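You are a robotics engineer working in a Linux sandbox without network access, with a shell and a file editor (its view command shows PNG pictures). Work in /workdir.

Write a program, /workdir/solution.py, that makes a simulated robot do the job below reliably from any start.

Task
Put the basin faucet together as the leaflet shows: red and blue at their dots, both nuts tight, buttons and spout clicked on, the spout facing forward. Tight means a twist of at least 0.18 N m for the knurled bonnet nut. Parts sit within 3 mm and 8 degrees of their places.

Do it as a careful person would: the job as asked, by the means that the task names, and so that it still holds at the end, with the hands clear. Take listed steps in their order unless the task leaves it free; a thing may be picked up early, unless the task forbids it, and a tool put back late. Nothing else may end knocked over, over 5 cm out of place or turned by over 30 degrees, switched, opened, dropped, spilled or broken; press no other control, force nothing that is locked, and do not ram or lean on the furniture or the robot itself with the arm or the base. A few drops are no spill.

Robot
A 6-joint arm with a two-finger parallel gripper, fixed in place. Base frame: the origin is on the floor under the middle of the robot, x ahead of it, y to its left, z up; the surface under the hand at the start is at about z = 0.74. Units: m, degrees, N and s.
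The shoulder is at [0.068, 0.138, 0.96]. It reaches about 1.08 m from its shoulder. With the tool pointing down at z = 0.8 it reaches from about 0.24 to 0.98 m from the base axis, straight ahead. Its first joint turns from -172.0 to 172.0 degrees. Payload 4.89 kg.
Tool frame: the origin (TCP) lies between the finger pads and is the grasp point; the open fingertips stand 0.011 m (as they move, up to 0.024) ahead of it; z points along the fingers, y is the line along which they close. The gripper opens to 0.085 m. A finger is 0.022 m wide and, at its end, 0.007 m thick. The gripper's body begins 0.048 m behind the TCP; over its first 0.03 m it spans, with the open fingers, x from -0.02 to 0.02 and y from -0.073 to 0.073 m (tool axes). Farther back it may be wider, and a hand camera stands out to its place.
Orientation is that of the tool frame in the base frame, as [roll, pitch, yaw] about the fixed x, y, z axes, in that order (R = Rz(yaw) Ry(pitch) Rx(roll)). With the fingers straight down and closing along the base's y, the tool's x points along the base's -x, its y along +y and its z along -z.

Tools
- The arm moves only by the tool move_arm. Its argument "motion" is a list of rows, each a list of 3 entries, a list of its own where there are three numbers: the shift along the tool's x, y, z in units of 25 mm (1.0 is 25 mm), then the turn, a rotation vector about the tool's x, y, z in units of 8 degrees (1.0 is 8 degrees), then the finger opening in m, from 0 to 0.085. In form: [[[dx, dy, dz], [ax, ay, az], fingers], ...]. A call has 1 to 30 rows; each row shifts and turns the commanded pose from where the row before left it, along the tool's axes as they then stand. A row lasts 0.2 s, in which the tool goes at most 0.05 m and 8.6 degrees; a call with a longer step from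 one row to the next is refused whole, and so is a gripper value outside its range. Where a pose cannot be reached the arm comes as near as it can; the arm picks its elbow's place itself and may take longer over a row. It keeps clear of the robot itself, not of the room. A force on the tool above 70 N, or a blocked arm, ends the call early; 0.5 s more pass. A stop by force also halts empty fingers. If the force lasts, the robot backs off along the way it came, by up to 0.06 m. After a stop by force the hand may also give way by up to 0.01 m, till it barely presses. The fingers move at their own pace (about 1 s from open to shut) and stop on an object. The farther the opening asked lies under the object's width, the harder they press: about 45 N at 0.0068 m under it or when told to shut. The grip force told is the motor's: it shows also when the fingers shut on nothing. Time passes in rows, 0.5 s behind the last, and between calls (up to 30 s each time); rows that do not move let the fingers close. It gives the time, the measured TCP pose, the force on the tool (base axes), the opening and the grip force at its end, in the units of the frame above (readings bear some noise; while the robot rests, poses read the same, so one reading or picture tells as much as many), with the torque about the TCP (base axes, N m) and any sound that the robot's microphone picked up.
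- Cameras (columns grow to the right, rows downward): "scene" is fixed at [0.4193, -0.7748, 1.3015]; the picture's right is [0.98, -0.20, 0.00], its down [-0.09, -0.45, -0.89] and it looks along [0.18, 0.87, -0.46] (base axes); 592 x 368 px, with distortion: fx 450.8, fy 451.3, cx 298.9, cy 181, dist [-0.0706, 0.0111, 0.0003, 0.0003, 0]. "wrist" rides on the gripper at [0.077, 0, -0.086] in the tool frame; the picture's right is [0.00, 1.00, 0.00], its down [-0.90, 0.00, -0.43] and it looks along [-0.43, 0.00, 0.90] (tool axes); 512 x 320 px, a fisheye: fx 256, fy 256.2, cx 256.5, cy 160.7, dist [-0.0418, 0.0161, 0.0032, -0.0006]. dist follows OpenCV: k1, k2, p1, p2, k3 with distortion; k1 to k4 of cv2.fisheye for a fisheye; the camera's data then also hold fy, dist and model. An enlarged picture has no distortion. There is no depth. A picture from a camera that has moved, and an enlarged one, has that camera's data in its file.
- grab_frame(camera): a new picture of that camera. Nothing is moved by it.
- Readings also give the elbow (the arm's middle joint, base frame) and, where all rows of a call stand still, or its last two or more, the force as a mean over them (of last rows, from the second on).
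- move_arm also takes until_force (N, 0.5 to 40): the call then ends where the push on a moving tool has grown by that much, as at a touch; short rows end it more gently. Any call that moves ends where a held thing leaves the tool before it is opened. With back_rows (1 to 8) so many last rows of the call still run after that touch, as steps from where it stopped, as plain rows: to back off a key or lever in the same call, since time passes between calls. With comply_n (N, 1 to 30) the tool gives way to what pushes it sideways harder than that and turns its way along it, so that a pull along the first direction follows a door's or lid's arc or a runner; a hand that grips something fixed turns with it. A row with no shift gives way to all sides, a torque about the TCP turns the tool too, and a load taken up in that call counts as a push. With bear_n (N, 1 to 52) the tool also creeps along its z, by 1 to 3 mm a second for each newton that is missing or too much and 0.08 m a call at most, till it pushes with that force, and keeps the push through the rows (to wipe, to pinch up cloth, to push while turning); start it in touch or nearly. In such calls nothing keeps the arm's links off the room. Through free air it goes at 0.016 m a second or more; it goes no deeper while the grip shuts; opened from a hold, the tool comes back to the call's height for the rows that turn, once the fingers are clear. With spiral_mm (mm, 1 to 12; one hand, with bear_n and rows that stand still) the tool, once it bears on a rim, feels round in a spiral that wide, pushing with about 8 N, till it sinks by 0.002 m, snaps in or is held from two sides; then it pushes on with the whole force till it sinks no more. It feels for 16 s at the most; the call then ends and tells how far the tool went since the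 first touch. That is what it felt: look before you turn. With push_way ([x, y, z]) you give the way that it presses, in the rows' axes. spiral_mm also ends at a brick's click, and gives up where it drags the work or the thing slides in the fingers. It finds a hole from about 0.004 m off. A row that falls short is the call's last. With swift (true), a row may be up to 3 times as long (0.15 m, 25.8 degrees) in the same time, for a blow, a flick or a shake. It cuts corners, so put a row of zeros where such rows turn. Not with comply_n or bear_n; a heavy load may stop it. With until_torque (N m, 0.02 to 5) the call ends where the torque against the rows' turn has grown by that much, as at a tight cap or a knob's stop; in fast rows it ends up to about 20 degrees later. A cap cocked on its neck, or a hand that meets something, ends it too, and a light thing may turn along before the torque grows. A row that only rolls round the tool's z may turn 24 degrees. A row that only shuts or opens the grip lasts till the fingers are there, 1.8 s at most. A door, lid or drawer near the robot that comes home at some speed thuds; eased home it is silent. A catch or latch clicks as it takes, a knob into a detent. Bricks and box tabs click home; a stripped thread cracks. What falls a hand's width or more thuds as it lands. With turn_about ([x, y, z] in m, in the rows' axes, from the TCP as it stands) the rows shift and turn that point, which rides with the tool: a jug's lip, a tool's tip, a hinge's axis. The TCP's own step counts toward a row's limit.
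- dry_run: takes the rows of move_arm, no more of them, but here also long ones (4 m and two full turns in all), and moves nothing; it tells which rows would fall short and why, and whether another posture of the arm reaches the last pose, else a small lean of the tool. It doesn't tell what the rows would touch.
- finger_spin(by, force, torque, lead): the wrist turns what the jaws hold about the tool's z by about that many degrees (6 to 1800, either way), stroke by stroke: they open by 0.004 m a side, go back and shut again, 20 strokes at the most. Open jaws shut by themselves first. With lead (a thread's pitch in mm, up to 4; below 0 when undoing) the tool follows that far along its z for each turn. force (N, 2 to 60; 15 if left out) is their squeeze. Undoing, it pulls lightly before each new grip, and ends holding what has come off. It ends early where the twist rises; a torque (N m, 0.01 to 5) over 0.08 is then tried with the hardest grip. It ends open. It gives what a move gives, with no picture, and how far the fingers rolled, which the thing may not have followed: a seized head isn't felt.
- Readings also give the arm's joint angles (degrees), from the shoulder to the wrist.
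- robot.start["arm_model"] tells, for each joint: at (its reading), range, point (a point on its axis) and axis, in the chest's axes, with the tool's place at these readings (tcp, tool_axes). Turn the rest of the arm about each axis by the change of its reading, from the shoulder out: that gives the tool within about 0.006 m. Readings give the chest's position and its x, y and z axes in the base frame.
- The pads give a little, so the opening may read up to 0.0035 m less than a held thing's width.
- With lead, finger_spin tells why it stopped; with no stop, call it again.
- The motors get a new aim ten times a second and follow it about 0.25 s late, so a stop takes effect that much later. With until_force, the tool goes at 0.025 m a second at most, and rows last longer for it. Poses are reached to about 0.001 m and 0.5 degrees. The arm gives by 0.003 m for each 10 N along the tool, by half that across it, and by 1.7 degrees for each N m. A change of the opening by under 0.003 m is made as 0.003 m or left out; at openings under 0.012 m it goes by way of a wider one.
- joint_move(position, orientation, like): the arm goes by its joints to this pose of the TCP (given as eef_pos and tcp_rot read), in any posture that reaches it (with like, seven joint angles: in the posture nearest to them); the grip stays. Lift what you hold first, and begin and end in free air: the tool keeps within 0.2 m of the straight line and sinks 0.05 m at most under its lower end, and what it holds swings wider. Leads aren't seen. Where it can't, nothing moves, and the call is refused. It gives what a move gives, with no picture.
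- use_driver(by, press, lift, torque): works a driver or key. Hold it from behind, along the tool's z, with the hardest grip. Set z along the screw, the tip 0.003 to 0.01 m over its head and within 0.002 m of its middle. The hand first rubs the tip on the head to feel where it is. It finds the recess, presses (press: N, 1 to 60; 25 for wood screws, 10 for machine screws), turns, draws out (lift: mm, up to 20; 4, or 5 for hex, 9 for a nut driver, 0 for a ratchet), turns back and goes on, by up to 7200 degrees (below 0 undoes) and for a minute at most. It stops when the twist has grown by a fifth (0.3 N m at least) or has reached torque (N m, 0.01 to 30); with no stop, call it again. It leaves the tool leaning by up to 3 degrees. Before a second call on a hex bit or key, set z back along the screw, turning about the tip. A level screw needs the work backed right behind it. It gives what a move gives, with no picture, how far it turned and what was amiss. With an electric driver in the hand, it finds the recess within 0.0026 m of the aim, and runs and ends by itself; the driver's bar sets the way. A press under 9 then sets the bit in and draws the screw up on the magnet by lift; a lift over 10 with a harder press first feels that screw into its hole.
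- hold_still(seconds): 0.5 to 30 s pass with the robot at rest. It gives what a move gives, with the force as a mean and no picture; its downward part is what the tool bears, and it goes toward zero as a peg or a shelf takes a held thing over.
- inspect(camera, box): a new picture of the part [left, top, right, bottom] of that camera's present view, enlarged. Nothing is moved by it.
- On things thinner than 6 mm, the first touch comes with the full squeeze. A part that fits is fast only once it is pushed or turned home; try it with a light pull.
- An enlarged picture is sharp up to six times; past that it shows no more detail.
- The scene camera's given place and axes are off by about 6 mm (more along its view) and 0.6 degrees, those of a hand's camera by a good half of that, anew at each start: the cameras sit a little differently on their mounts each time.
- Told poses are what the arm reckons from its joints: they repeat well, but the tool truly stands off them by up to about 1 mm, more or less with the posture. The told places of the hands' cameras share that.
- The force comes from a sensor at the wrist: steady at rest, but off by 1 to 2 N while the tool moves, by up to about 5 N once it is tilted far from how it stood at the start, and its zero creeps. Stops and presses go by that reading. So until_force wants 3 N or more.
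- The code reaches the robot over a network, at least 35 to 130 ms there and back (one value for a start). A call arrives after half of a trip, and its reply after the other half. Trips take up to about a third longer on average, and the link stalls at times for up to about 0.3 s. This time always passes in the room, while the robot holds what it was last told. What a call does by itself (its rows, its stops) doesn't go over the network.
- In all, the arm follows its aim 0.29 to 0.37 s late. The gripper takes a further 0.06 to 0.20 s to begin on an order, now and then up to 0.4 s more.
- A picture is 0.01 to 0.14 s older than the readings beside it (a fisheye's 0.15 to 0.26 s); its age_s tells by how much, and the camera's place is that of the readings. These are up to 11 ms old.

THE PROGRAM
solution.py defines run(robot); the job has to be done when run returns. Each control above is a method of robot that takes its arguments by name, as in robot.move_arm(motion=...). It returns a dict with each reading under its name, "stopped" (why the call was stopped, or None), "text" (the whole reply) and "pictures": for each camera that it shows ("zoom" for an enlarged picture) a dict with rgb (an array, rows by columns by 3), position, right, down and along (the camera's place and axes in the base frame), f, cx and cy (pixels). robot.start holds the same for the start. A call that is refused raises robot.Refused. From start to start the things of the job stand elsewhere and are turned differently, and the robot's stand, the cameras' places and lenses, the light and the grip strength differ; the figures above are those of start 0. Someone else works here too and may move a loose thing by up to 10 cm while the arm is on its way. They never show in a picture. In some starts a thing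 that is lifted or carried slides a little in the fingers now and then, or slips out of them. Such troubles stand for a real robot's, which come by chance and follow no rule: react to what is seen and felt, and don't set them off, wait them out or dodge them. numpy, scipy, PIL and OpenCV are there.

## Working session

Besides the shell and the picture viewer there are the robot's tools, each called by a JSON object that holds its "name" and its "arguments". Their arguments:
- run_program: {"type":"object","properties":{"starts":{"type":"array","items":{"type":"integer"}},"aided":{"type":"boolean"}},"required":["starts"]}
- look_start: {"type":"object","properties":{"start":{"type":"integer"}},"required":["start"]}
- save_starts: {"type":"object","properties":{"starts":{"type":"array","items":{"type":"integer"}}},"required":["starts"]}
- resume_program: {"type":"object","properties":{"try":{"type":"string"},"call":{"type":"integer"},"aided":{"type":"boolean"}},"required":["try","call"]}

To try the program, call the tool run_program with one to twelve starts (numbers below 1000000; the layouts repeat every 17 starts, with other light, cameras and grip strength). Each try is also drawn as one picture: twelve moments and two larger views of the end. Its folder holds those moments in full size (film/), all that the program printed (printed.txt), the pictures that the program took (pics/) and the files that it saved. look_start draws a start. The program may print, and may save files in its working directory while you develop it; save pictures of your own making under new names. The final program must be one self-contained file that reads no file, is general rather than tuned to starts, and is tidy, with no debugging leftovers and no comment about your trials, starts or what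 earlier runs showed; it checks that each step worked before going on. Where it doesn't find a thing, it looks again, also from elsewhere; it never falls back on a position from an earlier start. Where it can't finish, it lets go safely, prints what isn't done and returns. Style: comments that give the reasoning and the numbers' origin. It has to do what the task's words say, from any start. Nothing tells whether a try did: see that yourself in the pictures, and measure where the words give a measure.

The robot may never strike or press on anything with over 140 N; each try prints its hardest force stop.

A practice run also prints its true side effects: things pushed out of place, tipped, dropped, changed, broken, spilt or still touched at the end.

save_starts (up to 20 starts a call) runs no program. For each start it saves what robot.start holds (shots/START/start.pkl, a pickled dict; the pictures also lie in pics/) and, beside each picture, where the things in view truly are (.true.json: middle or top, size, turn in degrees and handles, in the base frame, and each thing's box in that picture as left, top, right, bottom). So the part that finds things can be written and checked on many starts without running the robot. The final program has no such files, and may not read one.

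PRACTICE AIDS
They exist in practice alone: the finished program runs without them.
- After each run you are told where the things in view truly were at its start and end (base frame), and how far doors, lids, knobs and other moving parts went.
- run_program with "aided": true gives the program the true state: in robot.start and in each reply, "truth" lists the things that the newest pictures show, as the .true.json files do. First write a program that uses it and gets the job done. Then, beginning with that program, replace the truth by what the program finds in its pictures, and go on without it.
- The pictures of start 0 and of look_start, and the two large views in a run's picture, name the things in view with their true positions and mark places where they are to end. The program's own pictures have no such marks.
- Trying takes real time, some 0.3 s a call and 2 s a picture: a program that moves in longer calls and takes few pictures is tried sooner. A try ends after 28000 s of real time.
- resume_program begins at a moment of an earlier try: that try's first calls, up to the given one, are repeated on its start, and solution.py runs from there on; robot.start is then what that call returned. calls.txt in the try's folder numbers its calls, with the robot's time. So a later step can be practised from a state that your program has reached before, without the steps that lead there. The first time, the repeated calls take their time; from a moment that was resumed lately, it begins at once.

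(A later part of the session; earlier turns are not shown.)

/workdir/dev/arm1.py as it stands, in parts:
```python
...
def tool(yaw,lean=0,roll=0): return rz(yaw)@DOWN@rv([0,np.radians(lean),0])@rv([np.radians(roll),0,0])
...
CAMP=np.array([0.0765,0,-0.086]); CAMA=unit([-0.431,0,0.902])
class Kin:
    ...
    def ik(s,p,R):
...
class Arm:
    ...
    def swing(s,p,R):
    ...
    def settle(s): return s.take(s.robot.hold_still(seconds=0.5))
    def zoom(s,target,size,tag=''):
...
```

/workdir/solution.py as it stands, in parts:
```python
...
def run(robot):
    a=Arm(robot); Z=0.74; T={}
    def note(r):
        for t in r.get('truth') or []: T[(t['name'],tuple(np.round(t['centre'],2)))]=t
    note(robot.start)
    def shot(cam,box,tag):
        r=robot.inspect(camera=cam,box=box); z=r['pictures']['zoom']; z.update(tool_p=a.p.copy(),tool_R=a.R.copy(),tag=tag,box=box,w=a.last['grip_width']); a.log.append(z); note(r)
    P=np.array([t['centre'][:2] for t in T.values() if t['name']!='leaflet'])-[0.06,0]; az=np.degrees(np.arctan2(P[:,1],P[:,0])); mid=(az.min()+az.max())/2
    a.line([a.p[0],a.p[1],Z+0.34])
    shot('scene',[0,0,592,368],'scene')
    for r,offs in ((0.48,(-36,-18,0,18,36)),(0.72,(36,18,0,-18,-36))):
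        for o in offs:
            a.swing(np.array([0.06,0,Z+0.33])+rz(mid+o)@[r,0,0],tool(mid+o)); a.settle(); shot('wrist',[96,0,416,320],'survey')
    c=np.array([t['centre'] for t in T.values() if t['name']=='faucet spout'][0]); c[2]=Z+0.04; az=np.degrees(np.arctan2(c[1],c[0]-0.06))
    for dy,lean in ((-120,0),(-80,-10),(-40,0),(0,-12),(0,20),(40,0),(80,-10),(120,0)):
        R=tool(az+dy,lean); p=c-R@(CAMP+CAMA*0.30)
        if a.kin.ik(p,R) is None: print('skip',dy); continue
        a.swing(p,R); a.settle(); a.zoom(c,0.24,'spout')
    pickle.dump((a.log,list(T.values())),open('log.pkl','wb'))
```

{"name": "run_program", "arguments": {"starts": [102,103,104,105,106,107,108,109,110], "aided": true}}

```text
start 102: the program ran to its end; ended at 55 s after 53 calls; force stops 0; side effects: none; picture: runs/019_start102/film.png
truly, at the start (base frame, m): red valve cartridge middle [0.763, 0.181, 0.77], turned -2.0 degrees; chrome valve cover middle [0.661, 0.695, 0.76], turned 68.0 degrees; cross handle middle [0.702, 0.522, 0.748], turned -14.0 degrees; blue valve cartridge middle [0.432, 0.444, 0.77], turned 22.0 degrees; chrome valve cover middle [0.837, -0.281, 0.76], turned 115.0 degrees; cross handle middle [0.774, -0.134, 0.748], turned 95.0 degrees; black spout seal middle [0.854, -0.131, 0.744], turned -157.0 degrees; drain lift rod middle [0.76, 0.459, 0.793], turned -65.0 degrees; knurled bonnet nut middle [0.49, 0.527, 0.748], turned 145.0 degrees; red index button middle [0.563, 0.43, 0.746], turned -32.0 degrees; knurled bonnet nut middle [0.724, -0.003, 0.748], turned 49.0 degrees; blue index button middle [0.812, 0.126, 0.746], turned 78.0 degrees; faucet spout middle [0.833, 0.315, 0.799], turned -169.0 degrees
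truly, at the end (base frame, m): red valve cartridge middle [0.763, 0.181, 0.77], turned -2.0 degrees; chrome valve cover middle [0.661, 0.695, 0.76], turned 68.0 degrees; cross handle middle [0.702, 0.522, 0.748], turned -14.0 degrees; blue valve cartridge middle [0.432, 0.444, 0.77], turned 22.0 degrees; chrome valve cover middle [0.837, -0.281, 0.76], turned 115.0 degrees; cross handle middle [0.774, -0.134, 0.748], turned 95.0 degrees; black spout seal middle [0.854, -0.131, 0.744], turned -157.0 degrees; drain lift rod middle [0.76, 0.459, 0.793], turned -65.0 degrees; knurled bonnet nut middle [0.49, 0.527, 0.748], turned 145.0 degrees; red index button middle [0.563, 0.43, 0.746], turned -32.0 degrees; knurled bonnet nut middle [0.724, -0.003, 0.748], turned 49.0 degrees; blue index button middle [0.812, 0.126, 0.746], turned 78.0 degrees; faucet spout middle [0.833, 0.315, 0.799], turned -169.0 degrees; leaflet middle [1.013, 0.223, 0.873], turned -80.0 degrees; spout rest middle [0.795, 0.383, 0.768], turned -65.0 degrees
skip 0

start 103: the program ran to its end; ended at 37 s after 35 calls; force stops 0; side effects: none; picture: runs/019_start103/film.png
truly, at the start (base frame, m): red valve cartridge middle [0.465, 0.527, 0.77], turned 21.0 degrees; chrome valve cover middle [0.314, 0.857, 0.76], turned 149.0 degrees; cross handle middle [0.371, 0.429, 0.748], turned -3.0 degrees; blue valve cartridge middle [0.241, 0.566, 0.77], turned -153.0 degrees; chrome valve cover middle [0.745, 0.634, 0.76], turned 161.0 degrees; cross handle middle [0.813, 0.458, 0.748], turned 50.0 degrees; black spout seal middle [0.667, 0.484, 0.744], turned -124.0 degrees; drain lift rod middle [0.404, 0.798, 0.793], turned -5.0 degrees; knurled bonnet nut middle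 [0.187, 0.701, 0.748], turned 145.0 degrees; red index button middle [0.403, 0.55, 0.746], turned 152.0 degrees; knurled bonnet nut middle [0.922, 0.597, 0.748], turned -37.0 degrees; blue index button middle [0.798, 0.551, 0.746], turned 16.0 degrees; faucet spout middle [0.443, 0.863, 0.758], turned 70.0 degrees
truly, at the end (base frame, m): red valve cartridge middle [0.465, 0.527, 0.77], turned 21.0 degrees; chrome valve cover middle [0.314, 0.857, 0.76], turned 149.0 degrees; cross handle middle [0.371, 0.429, 0.748], turned -3.0 degrees; blue valve cartridge middle [0.241, 0.566, 0.77], turned -153.0 degrees; chrome valve cover middle [0.745, 0.634, 0.76], turned 161.0 degrees; cross handle middle [0.813, 0.458, 0.748], turned 50.0 degrees; black spout seal middle [0.667, 0.484, 0.744], turned -124.0 degrees; drain lift rod middle [0.404, 0.798, 0.793], turned -5.0 degrees; knurled bonnet nut middle [0.187, 0.701, 0.748], turned 145.0 degrees; red index button middle [0.403, 0.55, 0.746], turned 152.0 degrees; knurled bonnet nut middle [0.922, 0.597, 0.748], turned -37.0 degrees; blue index button middle [0.798, 0.551, 0.746], turned 16.0 degrees; faucet spout middle [0.443, 0.863, 0.758], turned 70.0 degrees; spout rest middle [0.488, 0.79, 0.768], turned -5.0 degrees
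skip -120
skip -80
skip -40
skip 0
skip 40
skip 80
skip 120

start 104: the program ran to its end; ended at 57 s after 56 calls; force stops 0; side effects: none; picture: runs/019_start104/film.png
truly, at the start (base frame, m): red valve cartridge middle [0.746, 0.441, 0.77], turned 50.0 degrees; chrome valve cover middle [0.095, 0.629, 0.76], turned -65.0 degrees; cross handle middle [0.193, 0.44, 0.748], turned -142.0 degrees; blue valve cartridge middle [0.347, 0.767, 0.77], turned 100.0 degrees; chrome valve cover middle [0.604, 0.535, 0.76], turned -89.0 degrees; cross handle middle [0.705, 0.237, 0.748], turned -93.0 degrees; black spout seal middle [0.609, 0.274, 0.744], turned 139.0 degrees; drain lift rod middle [0.262, 0.671, 0.793], turned -25.0 degrees; knurled bonnet nut middle [0.071, 0.443, 0.748], turned 78.0 degrees; red index button middle [0.248, 0.546, 0.746], turned 127.0 degrees; knurled bonnet nut middle [0.678, 0.489, 0.748], turned -30.0 degrees; blue index button middle [0.534, 0.526, 0.746], turned -132.0 degrees; faucet spout middle [0.366, 0.614, 0.76], turned -26.0 degrees; spout rest middle [0.338, 0.635, 0.768], turned -25.0 degrees
truly, at the end (base frame, m): red valve cartridge middle [0.746, 0.441, 0.77], turned 50.0 degrees; chrome valve cover middle [0.095, 0.629, 0.76], turned -65.0 degrees; cross handle middle [0.193, 0.44, 0.748], turned -142.0 degrees; blue valve cartridge middle [0.347, 0.767, 0.77], turned 100.0 degrees; chrome valve cover middle [0.604, 0.535, 0.76], turned -89.0 degrees; cross handle middle [0.705, 0.237, 0.748], turned -93.0 degrees; black spout seal middle [0.609, 0.274, 0.744], turned 139.0 degrees; drain lift rod middle [0.262, 0.671, 0.793], turned -25.0 degrees; knurled bonnet nut middle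 [0.071, 0.443, 0.748], turned 78.0 degrees; red index button middle [0.248, 0.546, 0.746], turned 127.0 degrees; knurled bonnet nut middle [0.678, 0.489, 0.748], turned -30.0 degrees; blue index button middle [0.534, 0.526, 0.746], turned -132.0 degrees; faucet spout middle [0.366, 0.614, 0.76], turned -26.0 degrees; spout rest middle [0.338, 0.635, 0.768], turned -25.0 degrees; leaflet middle [0.76, 0.69, 0.873], turned -19.0 degrees

start 105: the program ran to its end; ended at 48 s after 47 calls; force stops 0; side effects: none; picture: runs/019_start105/film.png
truly, at the start (base frame, m): red valve cartridge middle [0.745, 0.754, 0.77], turned -76.0 degrees; chrome valve cover middle [0.156, 0.887, 0.76], turned -6.0 degrees; cross handle middle [-0.045, 0.652, 0.748], turned 48.0 degrees; blue valve cartridge middle [0.075, 0.678, 0.77], turned -164.0 degrees; chrome valve cover middle [0.77, 0.562, 0.76], turned 124.0 degrees; cross handle middle [0.613, 0.856, 0.748], turned -131.0 degrees; black spout seal middle [0.301, 0.546, 0.744], turned 60.0 degrees; drain lift rod middle [0.343, 0.863, 0.793], turned -20.0 degrees; knurled bonnet nut middle [0.154, 0.496, 0.748], turned 156.0 degrees; red index button middle [0.183, 0.668, 0.746], turned 133.0 degrees; knurled bonnet nut middle [0.625, 0.493, 0.748], turned 72.0 degrees; blue index button middle [0.678, 0.657, 0.746], turned -66.0 degrees; faucet spout middle [0.465, 0.803, 0.779], turned -98.0 degrees
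truly, at the end (base frame, m): red valve cartridge middle [0.745, 0.754, 0.77], turned -76.0 degrees; chrome valve cover middle [0.156, 0.887, 0.76], turned -6.0 degrees; cross handle middle [-0.045, 0.652, 0.748], turned 48.0 degrees; blue valve cartridge middle [0.075, 0.678, 0.77], turned -164.0 degrees; chrome valve cover middle [0.77, 0.562, 0.76], turned 124.0 degrees; cross handle middle [0.613, 0.856, 0.748], turned -131.0 degrees; black spout seal middle [0.301, 0.546, 0.744], turned 60.0 degrees; drain lift rod middle [0.343, 0.863, 0.793], turned -20.0 degrees; knurled bonnet nut middle [0.154, 0.496, 0.748], turned 156.0 degrees; red index button middle [0.183, 0.668, 0.746], turned 133.0 degrees; knurled bonnet nut middle [0.625, 0.493, 0.748], turned 72.0 degrees; blue index button middle [0.678, 0.657, 0.746], turned -66.0 degrees; faucet spout middle [0.465, 0.803, 0.779], turned -98.0 degrees; spout rest middle [0.422, 0.834, 0.768], turned -20.0 degrees; leaflet middle [0.575, 1.035, 0.873], turned -4.0 degrees
skip -120
skip 0
skip 120

start 106: the program ran to its end; ended at 45 s after 41 calls; force stops 0; side effects: none; picture: runs/019_start106/film.png
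truly, at the start (base frame, m): red valve cartridge middle [0.496, 0.501, 0.77], turned 60.0 degrees; chrome valve cover middle [0.181, 0.815, 0.76], turned 171.0 degrees; cross handle middle [0.293, 0.869, 0.748], turned -156.0 degrees; blue valve cartridge middle [0.358, 0.574, 0.77], turned -76.0 degrees; chrome valve cover middle [0.852, 0.625, 0.76], turned 35.0 degrees; cross handle middle [0.941, 0.414, 0.748], turned -77.0 degrees; black spout seal middle [0.643, 0.461, 0.744], turned 43.0 degrees; drain lift rod middle [0.525, 0.687, 0.793], turned -15.0 degrees; knurled bonnet nut middle [0.343, 0.488, 0.748], turned -1.0 degrees; red index button middle [0.46, 0.768, 0.746], turned -146.0 degrees; knurled bonnet nut middle [0.858, 0.45, 0.748], turned 89.0 degrees; blue index button middle [0.815, 0.5, 0.746], turned -84.0 degrees; faucet spout middle [0.601, 0.749, 0.76], turned 45.0 degrees
truly, at the end (base frame, m): red valve cartridge middle [0.496, 0.501, 0.77], turned 60.0 degrees; chrome valve cover middle [0.181, 0.815, 0.76], turned 171.0 degrees; cross handle middle [0.293, 0.869, 0.748], turned -156.0 degrees; blue valve cartridge middle [0.358, 0.574, 0.77], turned -76.0 degrees; chrome valve cover middle [0.852, 0.625, 0.76], turned 35.0 degrees; cross handle middle [0.941, 0.414, 0.748], turned -77.0 degrees; black spout seal middle [0.643, 0.461, 0.744], turned 43.0 degrees; drain lift rod middle [0.525, 0.687, 0.793], turned -15.0 degrees; knurled bonnet nut middle [0.343, 0.488, 0.748], turned -1.0 degrees; red index button middle [0.46, 0.768, 0.746], turned -146.0 degrees; knurled bonnet nut middle [0.858, 0.45, 0.748], turned 89.0 degrees; blue index button middle [0.815, 0.5, 0.746], turned -84.0 degrees; faucet spout middle [0.601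, 0.749, 0.76], turned 45.0 degrees; spout rest middle [0.606, 0.665, 0.768], turned -15.0 degrees; leaflet middle [0.823, 0.887, 0.873], turned -10.0 degrees
skip -120
skip -80
skip 0
skip 80
skip 120

start 107: the program ran to its end; ended at 59 s after 56 calls; force stops 0; side effects: none; picture: runs/019_start107/film.png
truly, at the start (base frame, m): red valve cartridge middle [0.918, 0.282, 0.77], turned -149.0 degrees; chrome valve cover middle [0.444, 0.539, 0.76], turned 67.0 degrees; cross handle middle [0.65, 0.619, 0.748], turned -123.0 degrees; blue valve cartridge middle [0.464, 0.643, 0.77], turned 105.0 degrees; chrome valve cover middle [0.907, 0.082, 0.76], turned 160.0 degrees; cross handle middle [0.785, 0.076, 0.748], turned -70.0 degrees; black spout seal middle [0.831, 0.299, 0.744], turned 72.0 degrees; drain lift rod middle [0.654, 0.474, 0.793], turned -41.0 degrees; knurled bonnet nut middle [0.424, 0.37, 0.748], turned -158.0 degrees; red index button middle [0.505, 0.45, 0.746], turned 41.0 degrees; knurled bonnet nut middle [0.957, -0.017, 0.748], turned -143.0 degrees; blue index button middle [1.101, 0.163, 0.746], turned 21.0 degrees; faucet spout middle [0.681, 0.434, 0.761], turned 172.0 degrees
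truly, at the end (base frame, m): red valve cartridge middle [0.918, 0.282, 0.77], turned -149.0 degrees; chrome valve cover middle [0.444, 0.539, 0.76], turned 67.0 degrees; cross handle middle [0.65, 0.619, 0.748], turned -123.0 degrees; blue valve cartridge middle [0.464, 0.643, 0.77], turned 105.0 degrees; chrome valve cover middle [0.907, 0.082, 0.76], turned 160.0 degrees; cross handle middle [0.785, 0.076, 0.748], turned -70.0 degrees; black spout seal middle [0.831, 0.299, 0.744], turned 72.0 degrees; drain lift rod middle [0.654, 0.474, 0.793], turned -41.0 degrees; knurled bonnet nut middle [0.424, 0.37, 0.748], turned -158.0 degrees; red index button middle [0.505, 0.45, 0.746], turned 41.0 degrees; knurled bonnet nut middle [0.957, -0.017, 0.748], turned -143.0 degrees; blue index button middle [1.101, 0.163, 0.746], turned 21.0 degrees; faucet spout middle [0.681, 0.434, 0.761], turned 172.0 degrees; spout rest middle [0.717, 0.417, 0.768], turned -41.0 degrees; leaflet middle [1.026, 0.437, 0.873], turned -30.0 degrees

start 108: the program ran to its end; ended at 56 s after 53 calls; force stops 0; side effects: none; picture: runs/019_start108/film.png
truly, at the start (base frame, m): red valve cartridge middle [0.282, 0.588, 0.77], turned -33.0 degrees; chrome valve cover middle [0.118, 0.458, 0.76], turned -55.0 degrees; cross handle middle [-0.105, 0.472, 0.748], turned -57.0 degrees; blue valve cartridge middle [0.093, 0.537, 0.77], turned -156.0 degrees; chrome valve cover middle [0.456, 0.506, 0.76], turned -142.0 degrees; cross handle middle [0.556, 0.827, 0.748], turned -169.0 degrees; black spout seal middle [0.291, 0.786, 0.744], turned 127.0 degrees; drain lift rod middle [0.066, 0.853, 0.793], turned -2.0 degrees; knurled bonnet nut middle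 [-0.016, 0.67, 0.748], turned -13.0 degrees; red index button middle [0.003, 0.778, 0.746], turned 2.0 degrees; knurled bonnet nut middle [0.589, 0.621, 0.748], turned -134.0 degrees; blue index button middle [0.498, 0.772, 0.746], turned -123.0 degrees; faucet spout middle [0.119, 0.838, 0.764], turned -3.0 degrees
truly, at the end (base frame, m): red valve cartridge middle [0.282, 0.588, 0.77], turned -33.0 degrees; chrome valve cover middle [0.118, 0.458, 0.76], turned -55.0 degrees; cross handle middle [-0.105, 0.472, 0.748], turned -57.0 degrees; blue valve cartridge middle [0.093, 0.537, 0.77], turned -156.0 degrees; chrome valve cover middle [0.456, 0.506, 0.76], turned -142.0 degrees; cross handle middle [0.556, 0.827, 0.748], turned -169.0 degrees; black spout seal middle [0.291, 0.786, 0.744], turned 127.0 degrees; drain lift rod middle [0.066, 0.853, 0.793], turned -2.0 degrees; knurled bonnet nut middle [-0.016, 0.67, 0.748], turned -13.0 degrees; red index button middle [0.003, 0.778, 0.746], turned 2.0 degrees; knurled bonnet nut middle [0.589, 0.621, 0.748], turned -134.0 degrees; blue index button middle [0.498, 0.772, 0.746], turned -123.0 degrees; faucet spout middle [0.119, 0.838, 0.764], turned -3.0 degrees; spout rest middle [0.151, 0.854, 0.768], turned 1.0 degrees; leaflet middle [0.491, 1.021, 0.873], turned -2.0 degrees
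skip 0

start 109: the program ran to its end; ended at 55 s after 53 calls; force stops 0; side effects: none; picture: runs/019_start109/film.png
truly, at the start (base frame, m): red valve cartridge middle [0.831, 0.28, 0.77], turned 151.0 degrees; chrome valve cover middle [0.167, 0.562, 0.76], turned 113.0 degrees; cross handle middle [0.395, 0.731, 0.748], turned -45.0 degrees; blue valve cartridge middle [0.413, 0.584, 0.77], turned -140.0 degrees; chrome valve cover middle [0.809, 0.16, 0.76], turned 43.0 degrees; cross handle middle [0.732, 0.469, 0.748], turned -40.0 degrees; black spout seal middle [0.881, 0.327, 0.744], turned 98.0 degrees; drain lift rod middle [0.506, 0.62, 0.793], turned -17.0 degrees; knurled bonnet nut middle [0.385, 0.523, 0.748], turned 30.0 degrees; red index button middle [0.463, 0.532, 0.746], turned 126.0 degrees; knurled bonnet nut middle [0.942, 0.391, 0.748], turned 57.0 degrees; blue index button middle [0.829, 0.394, 0.746], turned -141.0 degrees; faucet spout middle [0.66, 0.55, 0.753], turned -44.0 degrees; spout rest middle [0.586, 0.596, 0.768], turned -17.0 degrees
truly, at the end (base frame, m): red valve cartridge middle [0.831, 0.28, 0.77], turned 151.0 degrees; chrome valve cover middle [0.167, 0.562, 0.76], turned 113.0 degrees; cross handle middle [0.395, 0.731, 0.748], turned -45.0 degrees; blue valve cartridge middle [0.413, 0.584, 0.77], turned -140.0 degrees; chrome valve cover middle [0.809, 0.16, 0.76], turned 43.0 degrees; cross handle middle [0.732, 0.469, 0.748], turned -40.0 degrees; black spout seal middle [0.881, 0.327, 0.744], turned 98.0 degrees; drain lift rod middle [0.506, 0.62, 0.793], turned -17.0 degrees; knurled bonnet nut middle [0.385, 0.523, 0.748], turned 30.0 degrees; red index button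 middle [0.463, 0.532, 0.746], turned 126.0 degrees; knurled bonnet nut middle [0.942, 0.391, 0.748], turned 57.0 degrees; blue index button middle [0.829, 0.394, 0.746], turned -141.0 degrees; faucet spout middle [0.66, 0.55, 0.753], turned -44.0 degrees; spout rest middle [0.586, 0.596, 0.768], turned -17.0 degrees; leaflet middle [1.004, 0.584, 0.873], turned -35.0 degrees
skip 0

start 110: the program ran to its end; ended at 59 s after 56 calls; force stops 0; side effects: none; picture: runs/019_start110/film.png
truly, at the start (base frame, m): red valve cartridge middle [0.511, 0.659, 0.77], turned -120.0 degrees; chrome valve cover middle [0.147, 0.669, 0.76], turned -174.0 degrees; cross handle middle [0.185, 0.832, 0.748], turned 28.0 degrees; blue valve cartridge middle [0.15, 0.604, 0.77], turned -75.0 degrees; chrome valve cover middle [0.609, 0.436, 0.76], turned 71.0 degrees; cross handle middle [0.729, 0.672, 0.748], turned -9.0 degrees; black spout seal middle [0.557, 0.736, 0.744], turned -165.0 degrees; drain lift rod middle [0.248, 0.743, 0.793], turned 1.0 degrees; knurled bonnet nut middle [0.127, 0.393, 0.748], turned -39.0 degrees; red index button middle [0.223, 0.506, 0.746], turned -76.0 degrees; knurled bonnet nut middle [0.68, 0.579, 0.748], turned -96.0 degrees; blue index button middle [0.635, 0.684, 0.746], turned -12.0 degrees; faucet spout middle [0.36, 0.695, 0.76], turned -78.0 degrees
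truly, at the end (base frame, m): red valve cartridge middle [0.511, 0.659, 0.77], turned -120.0 degrees; chrome valve cover middle [0.147, 0.669, 0.76], turned -174.0 degrees; cross handle middle [0.185, 0.832, 0.748], turned 28.0 degrees; blue valve cartridge middle [0.15, 0.604, 0.77], turned -75.0 degrees; chrome valve cover middle [0.609, 0.436, 0.76], turned 71.0 degrees; cross handle middle [0.729, 0.672, 0.748], turned -9.0 degrees; black spout seal middle [0.557, 0.736, 0.744], turned -165.0 degrees; drain lift rod middle [0.248, 0.743, 0.793], turned 1.0 degrees; knurled bonnet nut middle [0.127, 0.393, 0.748], turned -39.0 degrees; red index button middle [0.223, 0.506, 0.746], turned -76.0 degrees; knurled bonnet nut middle [0.68, 0.579, 0.748], turned -96.0 degrees; blue index button middle [0.635, 0.684, 0.746], turned -12.0 degrees; faucet spout middle [0.36, 0.695, 0.76], turned -78.0 degrees; spout rest middle [0.332, 0.745, 0.768], turned 1.0 degrees; leaflet middle [0.528, 0.921, 0.873], turned -2.0 degrees
```

```bash
cd /workdir; python3 - <<'E'
s=open('solution.py').read()
i=s.index("    for dy,lean in"); j=s.index("    pickle.dump")
s=s[:i]+"""    C=[]; rad=lambda p: np.hypot(p[0]-0.06,p[1])
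    for dy in range(-165,166,15):
        for lean in range(-20,61,10):
            R=tool(az+dy,lean); p=c-R@(CAMP+CAMA*0.30); q=a.kin.ik(p,R); cam=p+R@CAMP
            if q is None or abs(q[5])>170 or q[2]<15 or p[2]<Z+0.16 or cam[2]<Z+0.2: continue
            if max(rad(p),rad(cam),rad(p-0.25*R[:,2]))>rad(c)+0.02: continue
            C.append((p,R,R@CAMA,q))
    S=[max(C,key=lambda x:-x[2][2])]
    while len(S)<6: S.append(max(C,key=lambda x:min(np.linalg.norm(x[2]-y[2]) for y in S)))
    for p,R,d,q in sorted(S,key=lambda x:x[3][5]):
        a.swing(np.r_[a.cp[:2],max(a.cp[2],Z+0.2)],a.cR) if a.kin.ik(np.r_[a.cp[:2],max(a.cp[2],Z+0.2)],a.cR) is not None else None
        a.swing(p,R); a.settle(); a.zoom(c,0.24,'spout')
"""+s[j:]
open('solution.py','w').write(s)
E
```

```text
(no output)
```

{"name": "run_program", "arguments": {"starts": [111,112,113,114,115,116,117,118,120,123], "aided": true}}

```text
start 111: the program ran to its end; ended at 63 s after 56 calls; force stops 0; side effects: none; picture: runs/020_start111/film.png
truly, at the start (base frame, m): red valve cartridge middle [0.284, 0.563, 0.77], turned -164.0 degrees; chrome valve cover middle [-0.06, 0.652, 0.76], turned -138.0 degrees; cross handle middle [-0.037, 0.897, 0.748], turned 157.0 degrees; blue valve cartridge middle [0.08, 0.625, 0.77], turned 141.0 degrees; chrome valve cover middle [0.638, 0.775, 0.76], turned 37.0 degrees; cross handle middle [0.528, 0.574, 0.748], turned 142.0 degrees; black spout seal middle [0.059, 0.735, 0.744], turned -149.0 degrees; drain lift rod middle [0.05, 0.803, 0.793], turned 7.0 degrees; knurled bonnet nut middle [-0.045, 0.543, 0.748], turned 24.0 degrees; red index button middle [0.119, 0.723, 0.746], turned 32.0 degrees; knurled bonnet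 nut middle [0.594, 0.672, 0.748], turned -96.0 degrees; blue index button middle [0.536, 0.794, 0.746], turned 100.0 degrees; faucet spout middle [0.232, 0.804, 0.759], turned -20.0 degrees
truly, at the end (base frame, m): red valve cartridge middle [0.284, 0.563, 0.77], turned -164.0 degrees; chrome valve cover middle [-0.06, 0.652, 0.76], turned -138.0 degrees; cross handle middle [-0.037, 0.897, 0.748], turned 157.0 degrees; blue valve cartridge middle [0.08, 0.625, 0.77], turned 141.0 degrees; chrome valve cover middle [0.638, 0.775, 0.76], turned 37.0 degrees; cross handle middle [0.528, 0.574, 0.748], turned 142.0 degrees; black spout seal middle [0.059, 0.735, 0.744], turned -149.0 degrees; drain lift rod middle [0.05, 0.803, 0.793], turned 7.0 degrees; knurled bonnet nut middle [-0.045, 0.543, 0.748], turned 24.0 degrees; red index button middle [0.119, 0.723, 0.746], turned 32.0 degrees; knurled bonnet nut middle [0.594, 0.672, 0.748], turned -96.0 degrees; blue index button middle [0.536, 0.794, 0.746], turned 100.0 degrees; faucet spout middle [0.232, 0.804, 0.759], turned -20.0 degrees; spout rest middle [0.134, 0.813, 0.768], turned 7.0 degrees; leaflet middle [0.412, 1.031, 0.873], turned 4.0 degrees

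start 112: the program ran to its end; ended at 58 s after 56 calls; force stops 0; side effects: none; picture: runs/020_start112/film.png
truly, at the start (base frame, m): red valve cartridge middle [0.272, 0.477, 0.77], turned 15.0 degrees; chrome valve cover middle [-0.236, 0.678, 0.76], turned -47.0 degrees; cross handle middle [0.022, 0.417, 0.748], turned 27.0 degrees; blue valve cartridge middle [0.311, 0.58, 0.77], turned 58.0 degrees; chrome valve cover middle [0.613, 0.834, 0.76], turned 9.0 degrees; cross handle middle [0.312, 0.725, 0.748], turned -83.0 degrees; black spout seal middle [0.406, 0.494, 0.744], turned -82.0 degrees; drain lift rod middle [0.007, 0.773, 0.793], turned 15.0 degrees; knurled bonnet nut middle [-0.141, 0.582, 0.748], turned -18.0 degrees; red index button middle [0.014, 0.589, 0.746], turned -3.0 degrees; knurled bonnet nut middle [0.598, 0.6, 0.748], turned 82.0 degrees; blue index button middle [0.45, 0.552, 0.746], turned -12.0 degrees; faucet spout middle [0.099, 0.717, 0.753], turned 98.0 degrees
truly, at the end (base frame, m): red valve cartridge middle [0.272, 0.477, 0.77], turned 15.0 degrees; chrome valve cover middle [-0.236, 0.678, 0.76], turned -47.0 degrees; cross handle middle [0.022, 0.417, 0.748], turned 27.0 degrees; blue valve cartridge middle [0.311, 0.58, 0.77], turned 58.0 degrees; chrome valve cover middle [0.613, 0.834, 0.76], turned 9.0 degrees; cross handle middle [0.312, 0.725, 0.748], turned -83.0 degrees; black spout seal middle [0.406, 0.494, 0.744], turned -82.0 degrees; drain lift rod middle [0.007, 0.773, 0.793], turned 15.0 degrees; knurled bonnet nut middle [-0.141, 0.582, 0.748], turned -18.0 degrees; red index button middle [0.014, 0.589, 0.746], turned -3.0 degrees; knurled bonnet nut middle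 [0.598, 0.6, 0.748], turned 82.0 degrees; blue index button middle [0.45, 0.552, 0.746], turned -12.0 degrees; faucet spout middle [0.099, 0.717, 0.753], turned 98.0 degrees; spout rest middle [0.088, 0.794, 0.768], turned 15.0 degrees; leaflet middle [0.256, 0.995, 0.873], turned 13.0 degrees

start 113: the program ran to its end; ended at 68 s after 56 calls; force stops 0; side effects: none; picture: runs/020_start113/film.png
truly, at the start (base frame, m): red valve cartridge middle [0.609, 0.511, 0.77], turned 6.0 degrees; chrome valve cover middle [-0.078, 0.658, 0.76], turned 100.0 degrees; cross handle middle [-0.147, 0.559, 0.748], turned 92.0 degrees; blue valve cartridge middle [0.04, 0.677, 0.77], turned 106.0 degrees; chrome valve cover middle [0.756, 0.693, 0.76], turned 6.0 degrees; cross handle middle [0.607, 0.712, 0.748], turned 70.0 degrees; black spout seal middle [0.459, 0.855, 0.744], turned 80.0 degrees; drain lift rod middle [0.084, 0.846, 0.793], turned -3.0 degrees; knurled bonnet nut middle [0.121, 0.611, 0.748], turned 59.0 degrees; red index button middle [0.088, 0.767, 0.746], turned 1.0 degrees; knurled bonnet nut middle [0.546, 0.578, 0.748], turned 132.0 degrees; blue index button middle [0.491, 0.772, 0.746], turned -138.0 degrees; faucet spout middle [0.062, 0.936, 0.753], turned -109.0 degrees
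truly, at the end (base frame, m): red valve cartridge middle [0.609, 0.511, 0.77], turned 6.0 degrees; chrome valve cover middle [-0.078, 0.658, 0.76], turned 100.0 degrees; cross handle middle [-0.147, 0.559, 0.748], turned 92.0 degrees; blue valve cartridge middle [0.04, 0.677, 0.77], turned 106.0 degrees; chrome valve cover middle [0.756, 0.693, 0.76], turned 6.0 degrees; cross handle middle [0.607, 0.712, 0.748], turned 70.0 degrees; black spout seal middle [0.459, 0.855, 0.744], turned 80.0 degrees; drain lift rod middle [0.084, 0.846, 0.793], turned -3.0 degrees; knurled bonnet nut middle [0.121, 0.611, 0.748], turned 59.0 degrees; red index button middle [0.088, 0.767, 0.746], turned 1.0 degrees; knurled bonnet nut middle [0.546, 0.578, 0.748], turned 132.0 degrees; blue index button middle [0.491, 0.772, 0.746], turned -138.0 degrees; faucet spout middle [0.062, 0.936, 0.753], turned -109.0 degrees; spout rest middle [0.169, 0.842, 0.768], turned -2.0 degrees; baking soda box middle [-0.255, 1.082, 0.8], turned 9.0 degrees

start 114: the program ran to its end; ended at 57 s after 56 calls; force stops 0; side effects: none; picture: runs/020_start114/film.png
truly, at the start (base frame, m): red valve cartridge middle [0.531, 0.654, 0.77], turned -174.0 degrees; chrome valve cover middle [0.048, 0.485, 0.76], turned -62.0 degrees; cross handle middle [0.073, 0.617, 0.748], turned 165.0 degrees; blue valve cartridge middle [0.194, 0.549, 0.77], turned -105.0 degrees; chrome valve cover middle [0.63, 0.69, 0.76], turned -134.0 degrees; cross handle middle [0.723, 0.678, 0.748], turned -143.0 degrees; black spout seal middle [0.645, 0.388, 0.744], turned -7.0 degrees; drain lift rod middle [0.216, 0.714, 0.793], turned 7.0 degrees; knurled bonnet nut middle [0.188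, 0.435, 0.748], turned -150.0 degrees; red index button middle [0.198, 0.491, 0.746], turned 149.0 degrees; knurled bonnet nut middle [0.808, 0.546, 0.748], turned 164.0 degrees; blue index button middle [0.643, 0.535, 0.746], turned -4.0 degrees; faucet spout middle [0.262, 0.666, 0.796], turned 30.0 degrees
truly, at the end (base frame, m): red valve cartridge middle [0.531, 0.654, 0.77], turned -174.0 degrees; chrome valve cover middle [0.048, 0.485, 0.76], turned -62.0 degrees; cross handle middle [0.073, 0.617, 0.748], turned 165.0 degrees; blue valve cartridge middle [0.194, 0.549, 0.77], turned -105.0 degrees; chrome valve cover middle [0.63, 0.69, 0.76], turned -134.0 degrees; cross handle middle [0.723, 0.678, 0.748], turned -143.0 degrees; black spout seal middle [0.645, 0.388, 0.744], turned -7.0 degrees; drain lift rod middle [0.216, 0.714, 0.793], turned 7.0 degrees; knurled bonnet nut middle [0.188, 0.435, 0.748], turned -150.0 degrees; red index button middle [0.198, 0.491, 0.746], turned 149.0 degrees; knurled bonnet nut middle [0.808, 0.546, 0.748], turned 164.0 degrees; blue index button middle [0.643, 0.535, 0.746], turned -4.0 degrees; faucet spout middle [0.262, 0.666, 0.796], turned 30.0 degrees; spout rest middle [0.301, 0.723, 0.768], turned 6.0 degrees; leaflet middle [0.545, 0.898, 0.873], turned -7.0 degrees

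start 115: the program ran to its end; ended at 56 s after 56 calls; force stops 0; side effects: none; picture: runs/020_start115/film.png
truly, at the start (base frame, m): red valve cartridge middle [0.557, 0.372, 0.77], turned 71.0 degrees; chrome valve cover middle [-0.058, 0.61, 0.76], turned 91.0 degrees; cross handle middle [0.064, 0.765, 0.748], turned -97.0 degrees; blue valve cartridge middle [0.358, 0.405, 0.77], turned 134.0 degrees; chrome valve cover middle [0.835, 0.58, 0.76], turned 167.0 degrees; cross handle middle [0.702, 0.246, 0.748], turned 64.0 degrees; black spout seal middle [0.789, 0.475, 0.744], turned -74.0 degrees; drain lift rod middle [0.243, 0.66, 0.793], turned -4.0 degrees; knurled bonnet nut middle [0.224, 0.361, 0.748], turned -160.0 degrees; red index button middle [0.274, 0.75, 0.746], turned 11.0 degrees; knurled bonnet nut middle [0.72, 0.384, 0.748], turned 125.0 degrees; blue index button middle [0.587, 0.643, 0.746], turned 132.0 degrees; faucet spout middle [0.341, 0.678, 0.776], turned 158.0 degrees
truly, at the end (base frame, m): red valve cartridge middle [0.557, 0.372, 0.77], turned 71.0 degrees; chrome valve cover middle [-0.058, 0.61, 0.76], turned 91.0 degrees; cross handle middle [0.064, 0.765, 0.748], turned -97.0 degrees; blue valve cartridge middle [0.358, 0.405, 0.77], turned 134.0 degrees; chrome valve cover middle [0.835, 0.58, 0.76], turned 167.0 degrees; cross handle middle [0.702, 0.246, 0.748], turned 64.0 degrees; black spout seal middle [0.789, 0.475, 0.744], turned -74.0 degrees; drain lift rod middle [0.243, 0.66, 0.793], turned -4.0 degrees; knurled bonnet nut middle [0.224, 0.361, 0.748], turned -160.0 degrees; red index button middle [0.274, 0.75, 0.746], turned 11.0 degrees; knurled bonnet nut middle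 [0.72, 0.384, 0.748], turned 125.0 degrees; blue index button middle [0.587, 0.643, 0.746], turned 132.0 degrees; faucet spout middle [0.341, 0.678, 0.776], turned 158.0 degrees; spout rest middle [0.327, 0.654, 0.768], turned -4.0 degrees; leaflet middle [0.682, 0.775, 0.873], turned -13.0 degrees

start 116: the program ran to its end; ended at 59 s after 56 calls; force stops 0; side effects: none; picture: runs/020_start116/film.png
truly, at the start (base frame, m): red valve cartridge middle [0.603, 0.422, 0.77], turned -66.0 degrees; chrome valve cover middle [0.567, 0.186, 0.76], turned 59.0 degrees; cross handle middle [0.59, 0.588, 0.748], turned -37.0 degrees; blue valve cartridge middle [0.58, 0.672, 0.77], turned 154.0 degrees; chrome valve cover middle [0.863, -0.025, 0.76], turned 166.0 degrees; cross handle middle [1.054, 0.108, 0.748], turned 79.0 degrees; black spout seal middle [0.823, 0.054, 0.744], turned -26.0 degrees; drain lift rod middle [0.612, 0.514, 0.793], turned -43.0 degrees; knurled bonnet nut middle [0.43, 0.396, 0.748], turned 77.0 degrees; red index button middle [0.394, 0.527, 0.746], turned -29.0 degrees; knurled bonnet nut middle [0.857, 0.286, 0.748], turned -154.0 degrees; blue index button middle [0.817, 0.205, 0.746], turned 114.0 degrees; faucet spout middle [0.721, 0.4, 0.757], turned -96.0 degrees
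truly, at the end (base frame, m): red valve cartridge middle [0.603, 0.422, 0.77], turned -66.0 degrees; chrome valve cover middle [0.567, 0.186, 0.76], turned 59.0 degrees; cross handle middle [0.59, 0.588, 0.748], turned -37.0 degrees; blue valve cartridge middle [0.58, 0.672, 0.77], turned 154.0 degrees; chrome valve cover middle [0.863, -0.025, 0.76], turned 166.0 degrees; cross handle middle [1.054, 0.108, 0.748], turned 79.0 degrees; black spout seal middle [0.823, 0.054, 0.744], turned -26.0 degrees; drain lift rod middle [0.612, 0.514, 0.793], turned -43.0 degrees; knurled bonnet nut middle [0.43, 0.396, 0.748], turned 77.0 degrees; red index button middle [0.394, 0.527, 0.746], turned -29.0 degrees; knurled bonnet nut middle [0.857, 0.286, 0.748], turned -154.0 degrees; blue index button middle [0.817, 0.205, 0.746], turned 114.0 degrees; faucet spout middle [0.721, 0.4, 0.757], turned -96.0 degrees; spout rest middle [0.673, 0.456, 0.768], turned -43.0 degrees; leaflet middle [1.021, 0.467, 0.873], turned -42.0 degrees

start 117: the program ran to its end; ended at 62 s after 56 calls; force stops 0; side effects: none; picture: runs/020_start117/film.png
truly, at the start (base frame, m): red valve cartridge middle [0.937, 0.239, 0.77], turned -41.0 degrees; chrome valve cover middle [0.397, 0.398, 0.76], turned 50.0 degrees; cross handle middle [0.408, 0.585, 0.748], turned 15.0 degrees; blue valve cartridge middle [0.307, 0.604, 0.77], turned 16.0 degrees; chrome valve cover middle [0.883, 0.317, 0.76], turned 110.0 degrees; cross handle middle [0.692, 0.089, 0.748], turned -167.0 degrees; black spout seal middle [0.5, 0.563, 0.744], turned -119.0 degrees; drain lift rod middle [0.603, 0.511, 0.793], turned -36.0 degrees; knurled bonnet nut middle [0.377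, 0.276, 0.748], turned -81.0 degrees; red index button middle [0.488, 0.436, 0.746], turned -101.0 degrees; knurled bonnet nut middle [0.872, 0.075, 0.748], turned 150.0 degrees; blue index button middle [0.87, 0.252, 0.746], turned 47.0 degrees; faucet spout middle [0.696, 0.57, 0.758], turned 16.0 degrees; spout rest middle [0.671, 0.461, 0.768], turned -36.0 degrees
truly, at the end (base frame, m): red valve cartridge middle [0.937, 0.239, 0.77], turned -41.0 degrees; chrome valve cover middle [0.397, 0.398, 0.76], turned 50.0 degrees; cross handle middle [0.408, 0.585, 0.748], turned 15.0 degrees; blue valve cartridge middle [0.307, 0.604, 0.77], turned 16.0 degrees; chrome valve cover middle [0.883, 0.317, 0.76], turned 110.0 degrees; cross handle middle [0.692, 0.089, 0.748], turned -167.0 degrees; black spout seal middle [0.5, 0.563, 0.744], turned -119.0 degrees; drain lift rod middle [0.603, 0.511, 0.793], turned -36.0 degrees; knurled bonnet nut middle [0.377, 0.276, 0.748], turned -81.0 degrees; red index button middle [0.488, 0.436, 0.746], turned -101.0 degrees; knurled bonnet nut middle [0.872, 0.075, 0.748], turned 150.0 degrees; blue index button middle [0.87, 0.252, 0.746], turned 47.0 degrees; faucet spout middle [0.696, 0.57, 0.758], turned 16.0 degrees; spout rest middle [0.671, 0.461, 0.768], turned -36.0 degrees; leaflet middle [1.025, 0.446, 0.873], turned -36.0 degrees

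start 118: the program ran to its end; ended at 58 s after 56 calls; force stops 0; side effects: none; picture: runs/020_start118/film.png
truly, at the start (base frame, m): red valve cartridge middle [0.858, 0.471, 0.77], turned 137.0 degrees; chrome valve cover middle [0.343, 0.4, 0.76], turned -154.0 degrees; cross handle middle [0.186, 0.595, 0.748], turned 6.0 degrees; blue valve cartridge middle [0.559, 0.682, 0.77], turned -113.0 degrees; chrome valve cover middle [0.861, 0.186, 0.76], turned 57.0 degrees; cross handle middle [0.835, 0.405, 0.748], turned -131.0 degrees; black spout seal middle [0.739, 0.487, 0.744], turned 61.0 degrees; drain lift rod middle [0.507, 0.613, 0.793], turned -34.0 degrees; knurled bonnet nut middle [0.303, 0.561, 0.748], turned 11.0 degrees; red index button middle [0.511, 0.528, 0.746], turned -137.0 degrees; knurled bonnet nut middle [0.809, 0.26, 0.748], turned 172.0 degrees; blue index button middle [0.915, 0.406, 0.746], turned -170.0 degrees; faucet spout middle [0.61, 0.515, 0.768], turned -117.0 degrees; spout rest middle [0.577, 0.566, 0.768], turned -34.0 degrees
truly, at the end (base frame, m): red valve cartridge middle [0.858, 0.471, 0.77], turned 137.0 degrees; chrome valve cover middle [0.343, 0.4, 0.76], turned -154.0 degrees; cross handle middle [0.186, 0.595, 0.748], turned 6.0 degrees; blue valve cartridge middle [0.559, 0.682, 0.77], turned -113.0 degrees; chrome valve cover middle [0.861, 0.186, 0.76], turned 57.0 degrees; cross handle middle [0.835, 0.405, 0.748], turned -131.0 degrees; black spout seal middle [0.739, 0.487, 0.744], turned 61.0 degrees; drain lift rod middle [0.507, 0.613, 0.793], turned -34.0 degrees; knurled bonnet nut middle [0.303, 0.561, 0.748], turned 11.0 degrees; red index button middle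 [0.511, 0.528, 0.746], turned -137.0 degrees; knurled bonnet nut middle [0.809, 0.26, 0.748], turned 172.0 degrees; blue index button middle [0.915, 0.406, 0.746], turned -170.0 degrees; faucet spout middle [0.61, 0.515, 0.768], turned -117.0 degrees; spout rest middle [0.577, 0.566, 0.768], turned -34.0 degrees; leaflet middle [0.934, 0.576, 0.873], turned -33.0 degrees

start 120: the program ran to its end; ended at 68 s after 56 calls; force stops 0; side effects: none; picture: runs/020_start120/film.png
truly, at the start (base frame, m): red valve cartridge middle [0.465, 0.527, 0.77], turned 21.0 degrees; chrome valve cover middle [0.314, 0.857, 0.76], turned 149.0 degrees; cross handle middle [0.371, 0.429, 0.748], turned -3.0 degrees; blue valve cartridge middle [0.241, 0.566, 0.77], turned -153.0 degrees; chrome valve cover middle [0.745, 0.634, 0.76], turned 161.0 degrees; cross handle middle [0.813, 0.458, 0.748], turned 50.0 degrees; black spout seal middle [0.667, 0.484, 0.744], turned -124.0 degrees; drain lift rod middle [0.404, 0.798, 0.793], turned -5.0 degrees; knurled bonnet nut middle [0.187, 0.701, 0.748], turned 145.0 degrees; red index button middle [0.403, 0.55, 0.746], turned 152.0 degrees; knurled bonnet nut middle [0.922, 0.597, 0.748], turned -37.0 degrees; blue index button middle [0.798, 0.551, 0.746], turned 16.0 degrees; faucet spout middle [0.443, 0.863, 0.758], turned 70.0 degrees
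truly, at the end (base frame, m): red valve cartridge middle [0.465, 0.527, 0.77], turned 21.0 degrees; chrome valve cover middle [0.314, 0.857, 0.76], turned 149.0 degrees; cross handle middle [0.371, 0.429, 0.748], turned -3.0 degrees; blue valve cartridge middle [0.241, 0.566, 0.77], turned -153.0 degrees; chrome valve cover middle [0.745, 0.634, 0.76], turned 161.0 degrees; cross handle middle [0.813, 0.458, 0.748], turned 50.0 degrees; black spout seal middle [0.667, 0.484, 0.744], turned -124.0 degrees; drain lift rod middle [0.404, 0.798, 0.793], turned -5.0 degrees; knurled bonnet nut middle [0.187, 0.701, 0.748], turned 145.0 degrees; red index button middle [0.403, 0.55, 0.746], turned 152.0 degrees; knurled bonnet nut middle [0.922, 0.597, 0.748], turned -37.0 degrees; blue index button middle [0.798, 0.551, 0.746], turned 16.0 degrees; faucet spout middle [0.443, 0.863, 0.758], turned 70.0 degrees; spout rest middle [0.488, 0.79, 0.768], turned -5.0 degrees; leaflet middle [0.843, 0.873, 0.873], turned -13.0 degrees

start 123: the program ran to its end; ended at 64 s after 56 calls; force stops 0; side effects: none; picture: runs/020_start123/film.png
truly, at the start (base frame, m): red valve cartridge middle [0.496, 0.501, 0.77], turned 60.0 degrees; chrome valve cover middle [0.181, 0.815, 0.76], turned 171.0 degrees; cross handle middle [0.293, 0.869, 0.748], turned -156.0 degrees; blue valve cartridge middle [0.358, 0.574, 0.77], turned -76.0 degrees; chrome valve cover middle [0.852, 0.625, 0.76], turned 35.0 degrees; cross handle middle [0.941, 0.414, 0.748], turned -77.0 degrees; black spout seal middle [0.643, 0.461, 0.744], turned 43.0 degrees; drain lift rod middle [0.525, 0.687, 0.793], turned -15.0 degrees; knurled bonnet nut middle [0.343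, 0.488, 0.748], turned -1.0 degrees; red index button middle [0.46, 0.768, 0.746], turned -146.0 degrees; knurled bonnet nut middle [0.858, 0.45, 0.748], turned 89.0 degrees; blue index button middle [0.815, 0.5, 0.746], turned -84.0 degrees; faucet spout middle [0.601, 0.749, 0.76], turned 45.0 degrees
truly, at the end (base frame, m): red valve cartridge middle [0.496, 0.501, 0.77], turned 60.0 degrees; chrome valve cover middle [0.181, 0.815, 0.76], turned 171.0 degrees; cross handle middle [0.293, 0.869, 0.748], turned -156.0 degrees; blue valve cartridge middle [0.358, 0.574, 0.77], turned -76.0 degrees; chrome valve cover middle [0.852, 0.625, 0.76], turned 35.0 degrees; cross handle middle [0.941, 0.414, 0.748], turned -77.0 degrees; black spout seal middle [0.643, 0.461, 0.744], turned 43.0 degrees; drain lift rod middle [0.525, 0.687, 0.793], turned -15.0 degrees; knurled bonnet nut middle [0.343, 0.488, 0.748], turned -1.0 degrees; red index button middle [0.46, 0.768, 0.746], turned -146.0 degrees; knurled bonnet nut middle [0.858, 0.45, 0.748], turned 89.0 degrees; blue index button middle [0.815, 0.5, 0.746], turned -84.0 degrees; faucet spout middle [0.601, 0.749, 0.76], turned 45.0 degrees; spout rest middle [0.606, 0.665, 0.768], turned -15.0 degrees; leaflet middle [0.823, 0.887, 0.873], turned -10.0 degrees
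```

```bash
cd /workdir
cat > tmp/data.py <<'E'
import pickle,glob,numpy as np,cv2
RUNS={0:102,1:120,2:104,3:105,4:123,5:107,6:108,7:109,8:110,**{k:102+k for k in range(9,17)}}
def load(l):
    return pickle.load(open(glob.glob(f'/workdir/runs/0[12][09]_start{RUNS[l]}/log.pkl')[0],'rb'))
def sheet(ims,nc,sc,out='/workdir/tmp/m.png',labels=None):
    T=[cv2.resize(np.ascontiguousarray(i),None,fx=sc,fy=sc,interpolation=cv2.INTER_AREA) for i in ims]
    h=max(t.shape[0] for t in T); w=max(t.shape[1] for t in T)
    T=[np.pad(t,((0,h-t.shape[0]),(0,w-t.shape[1]),(0,0))) for t in T]
    for t,l in zip(T,labels or []): cv2.putText(t,str(l),(3,14),0,0.5,(255,0,0),1)
    while len(T)%nc: T.append(T[0]*0)
    cv2.imwrite(out,np.vstack([np.hstack(T[r:r+nc]) for r in range(0,len(T),nc)])[...,::-1])
E
cd tmp; python3 -c "
from data import *
ims=[]
for l in range(17):
    p=[x for x in load(l)[0] if x['tag']=='spout']; ims.append(max(p,key=lambda x:-x['along'][2])['rgb'])
sheet(ims,6,0.64,labels=range(17))"
```

```text
(no output)
```

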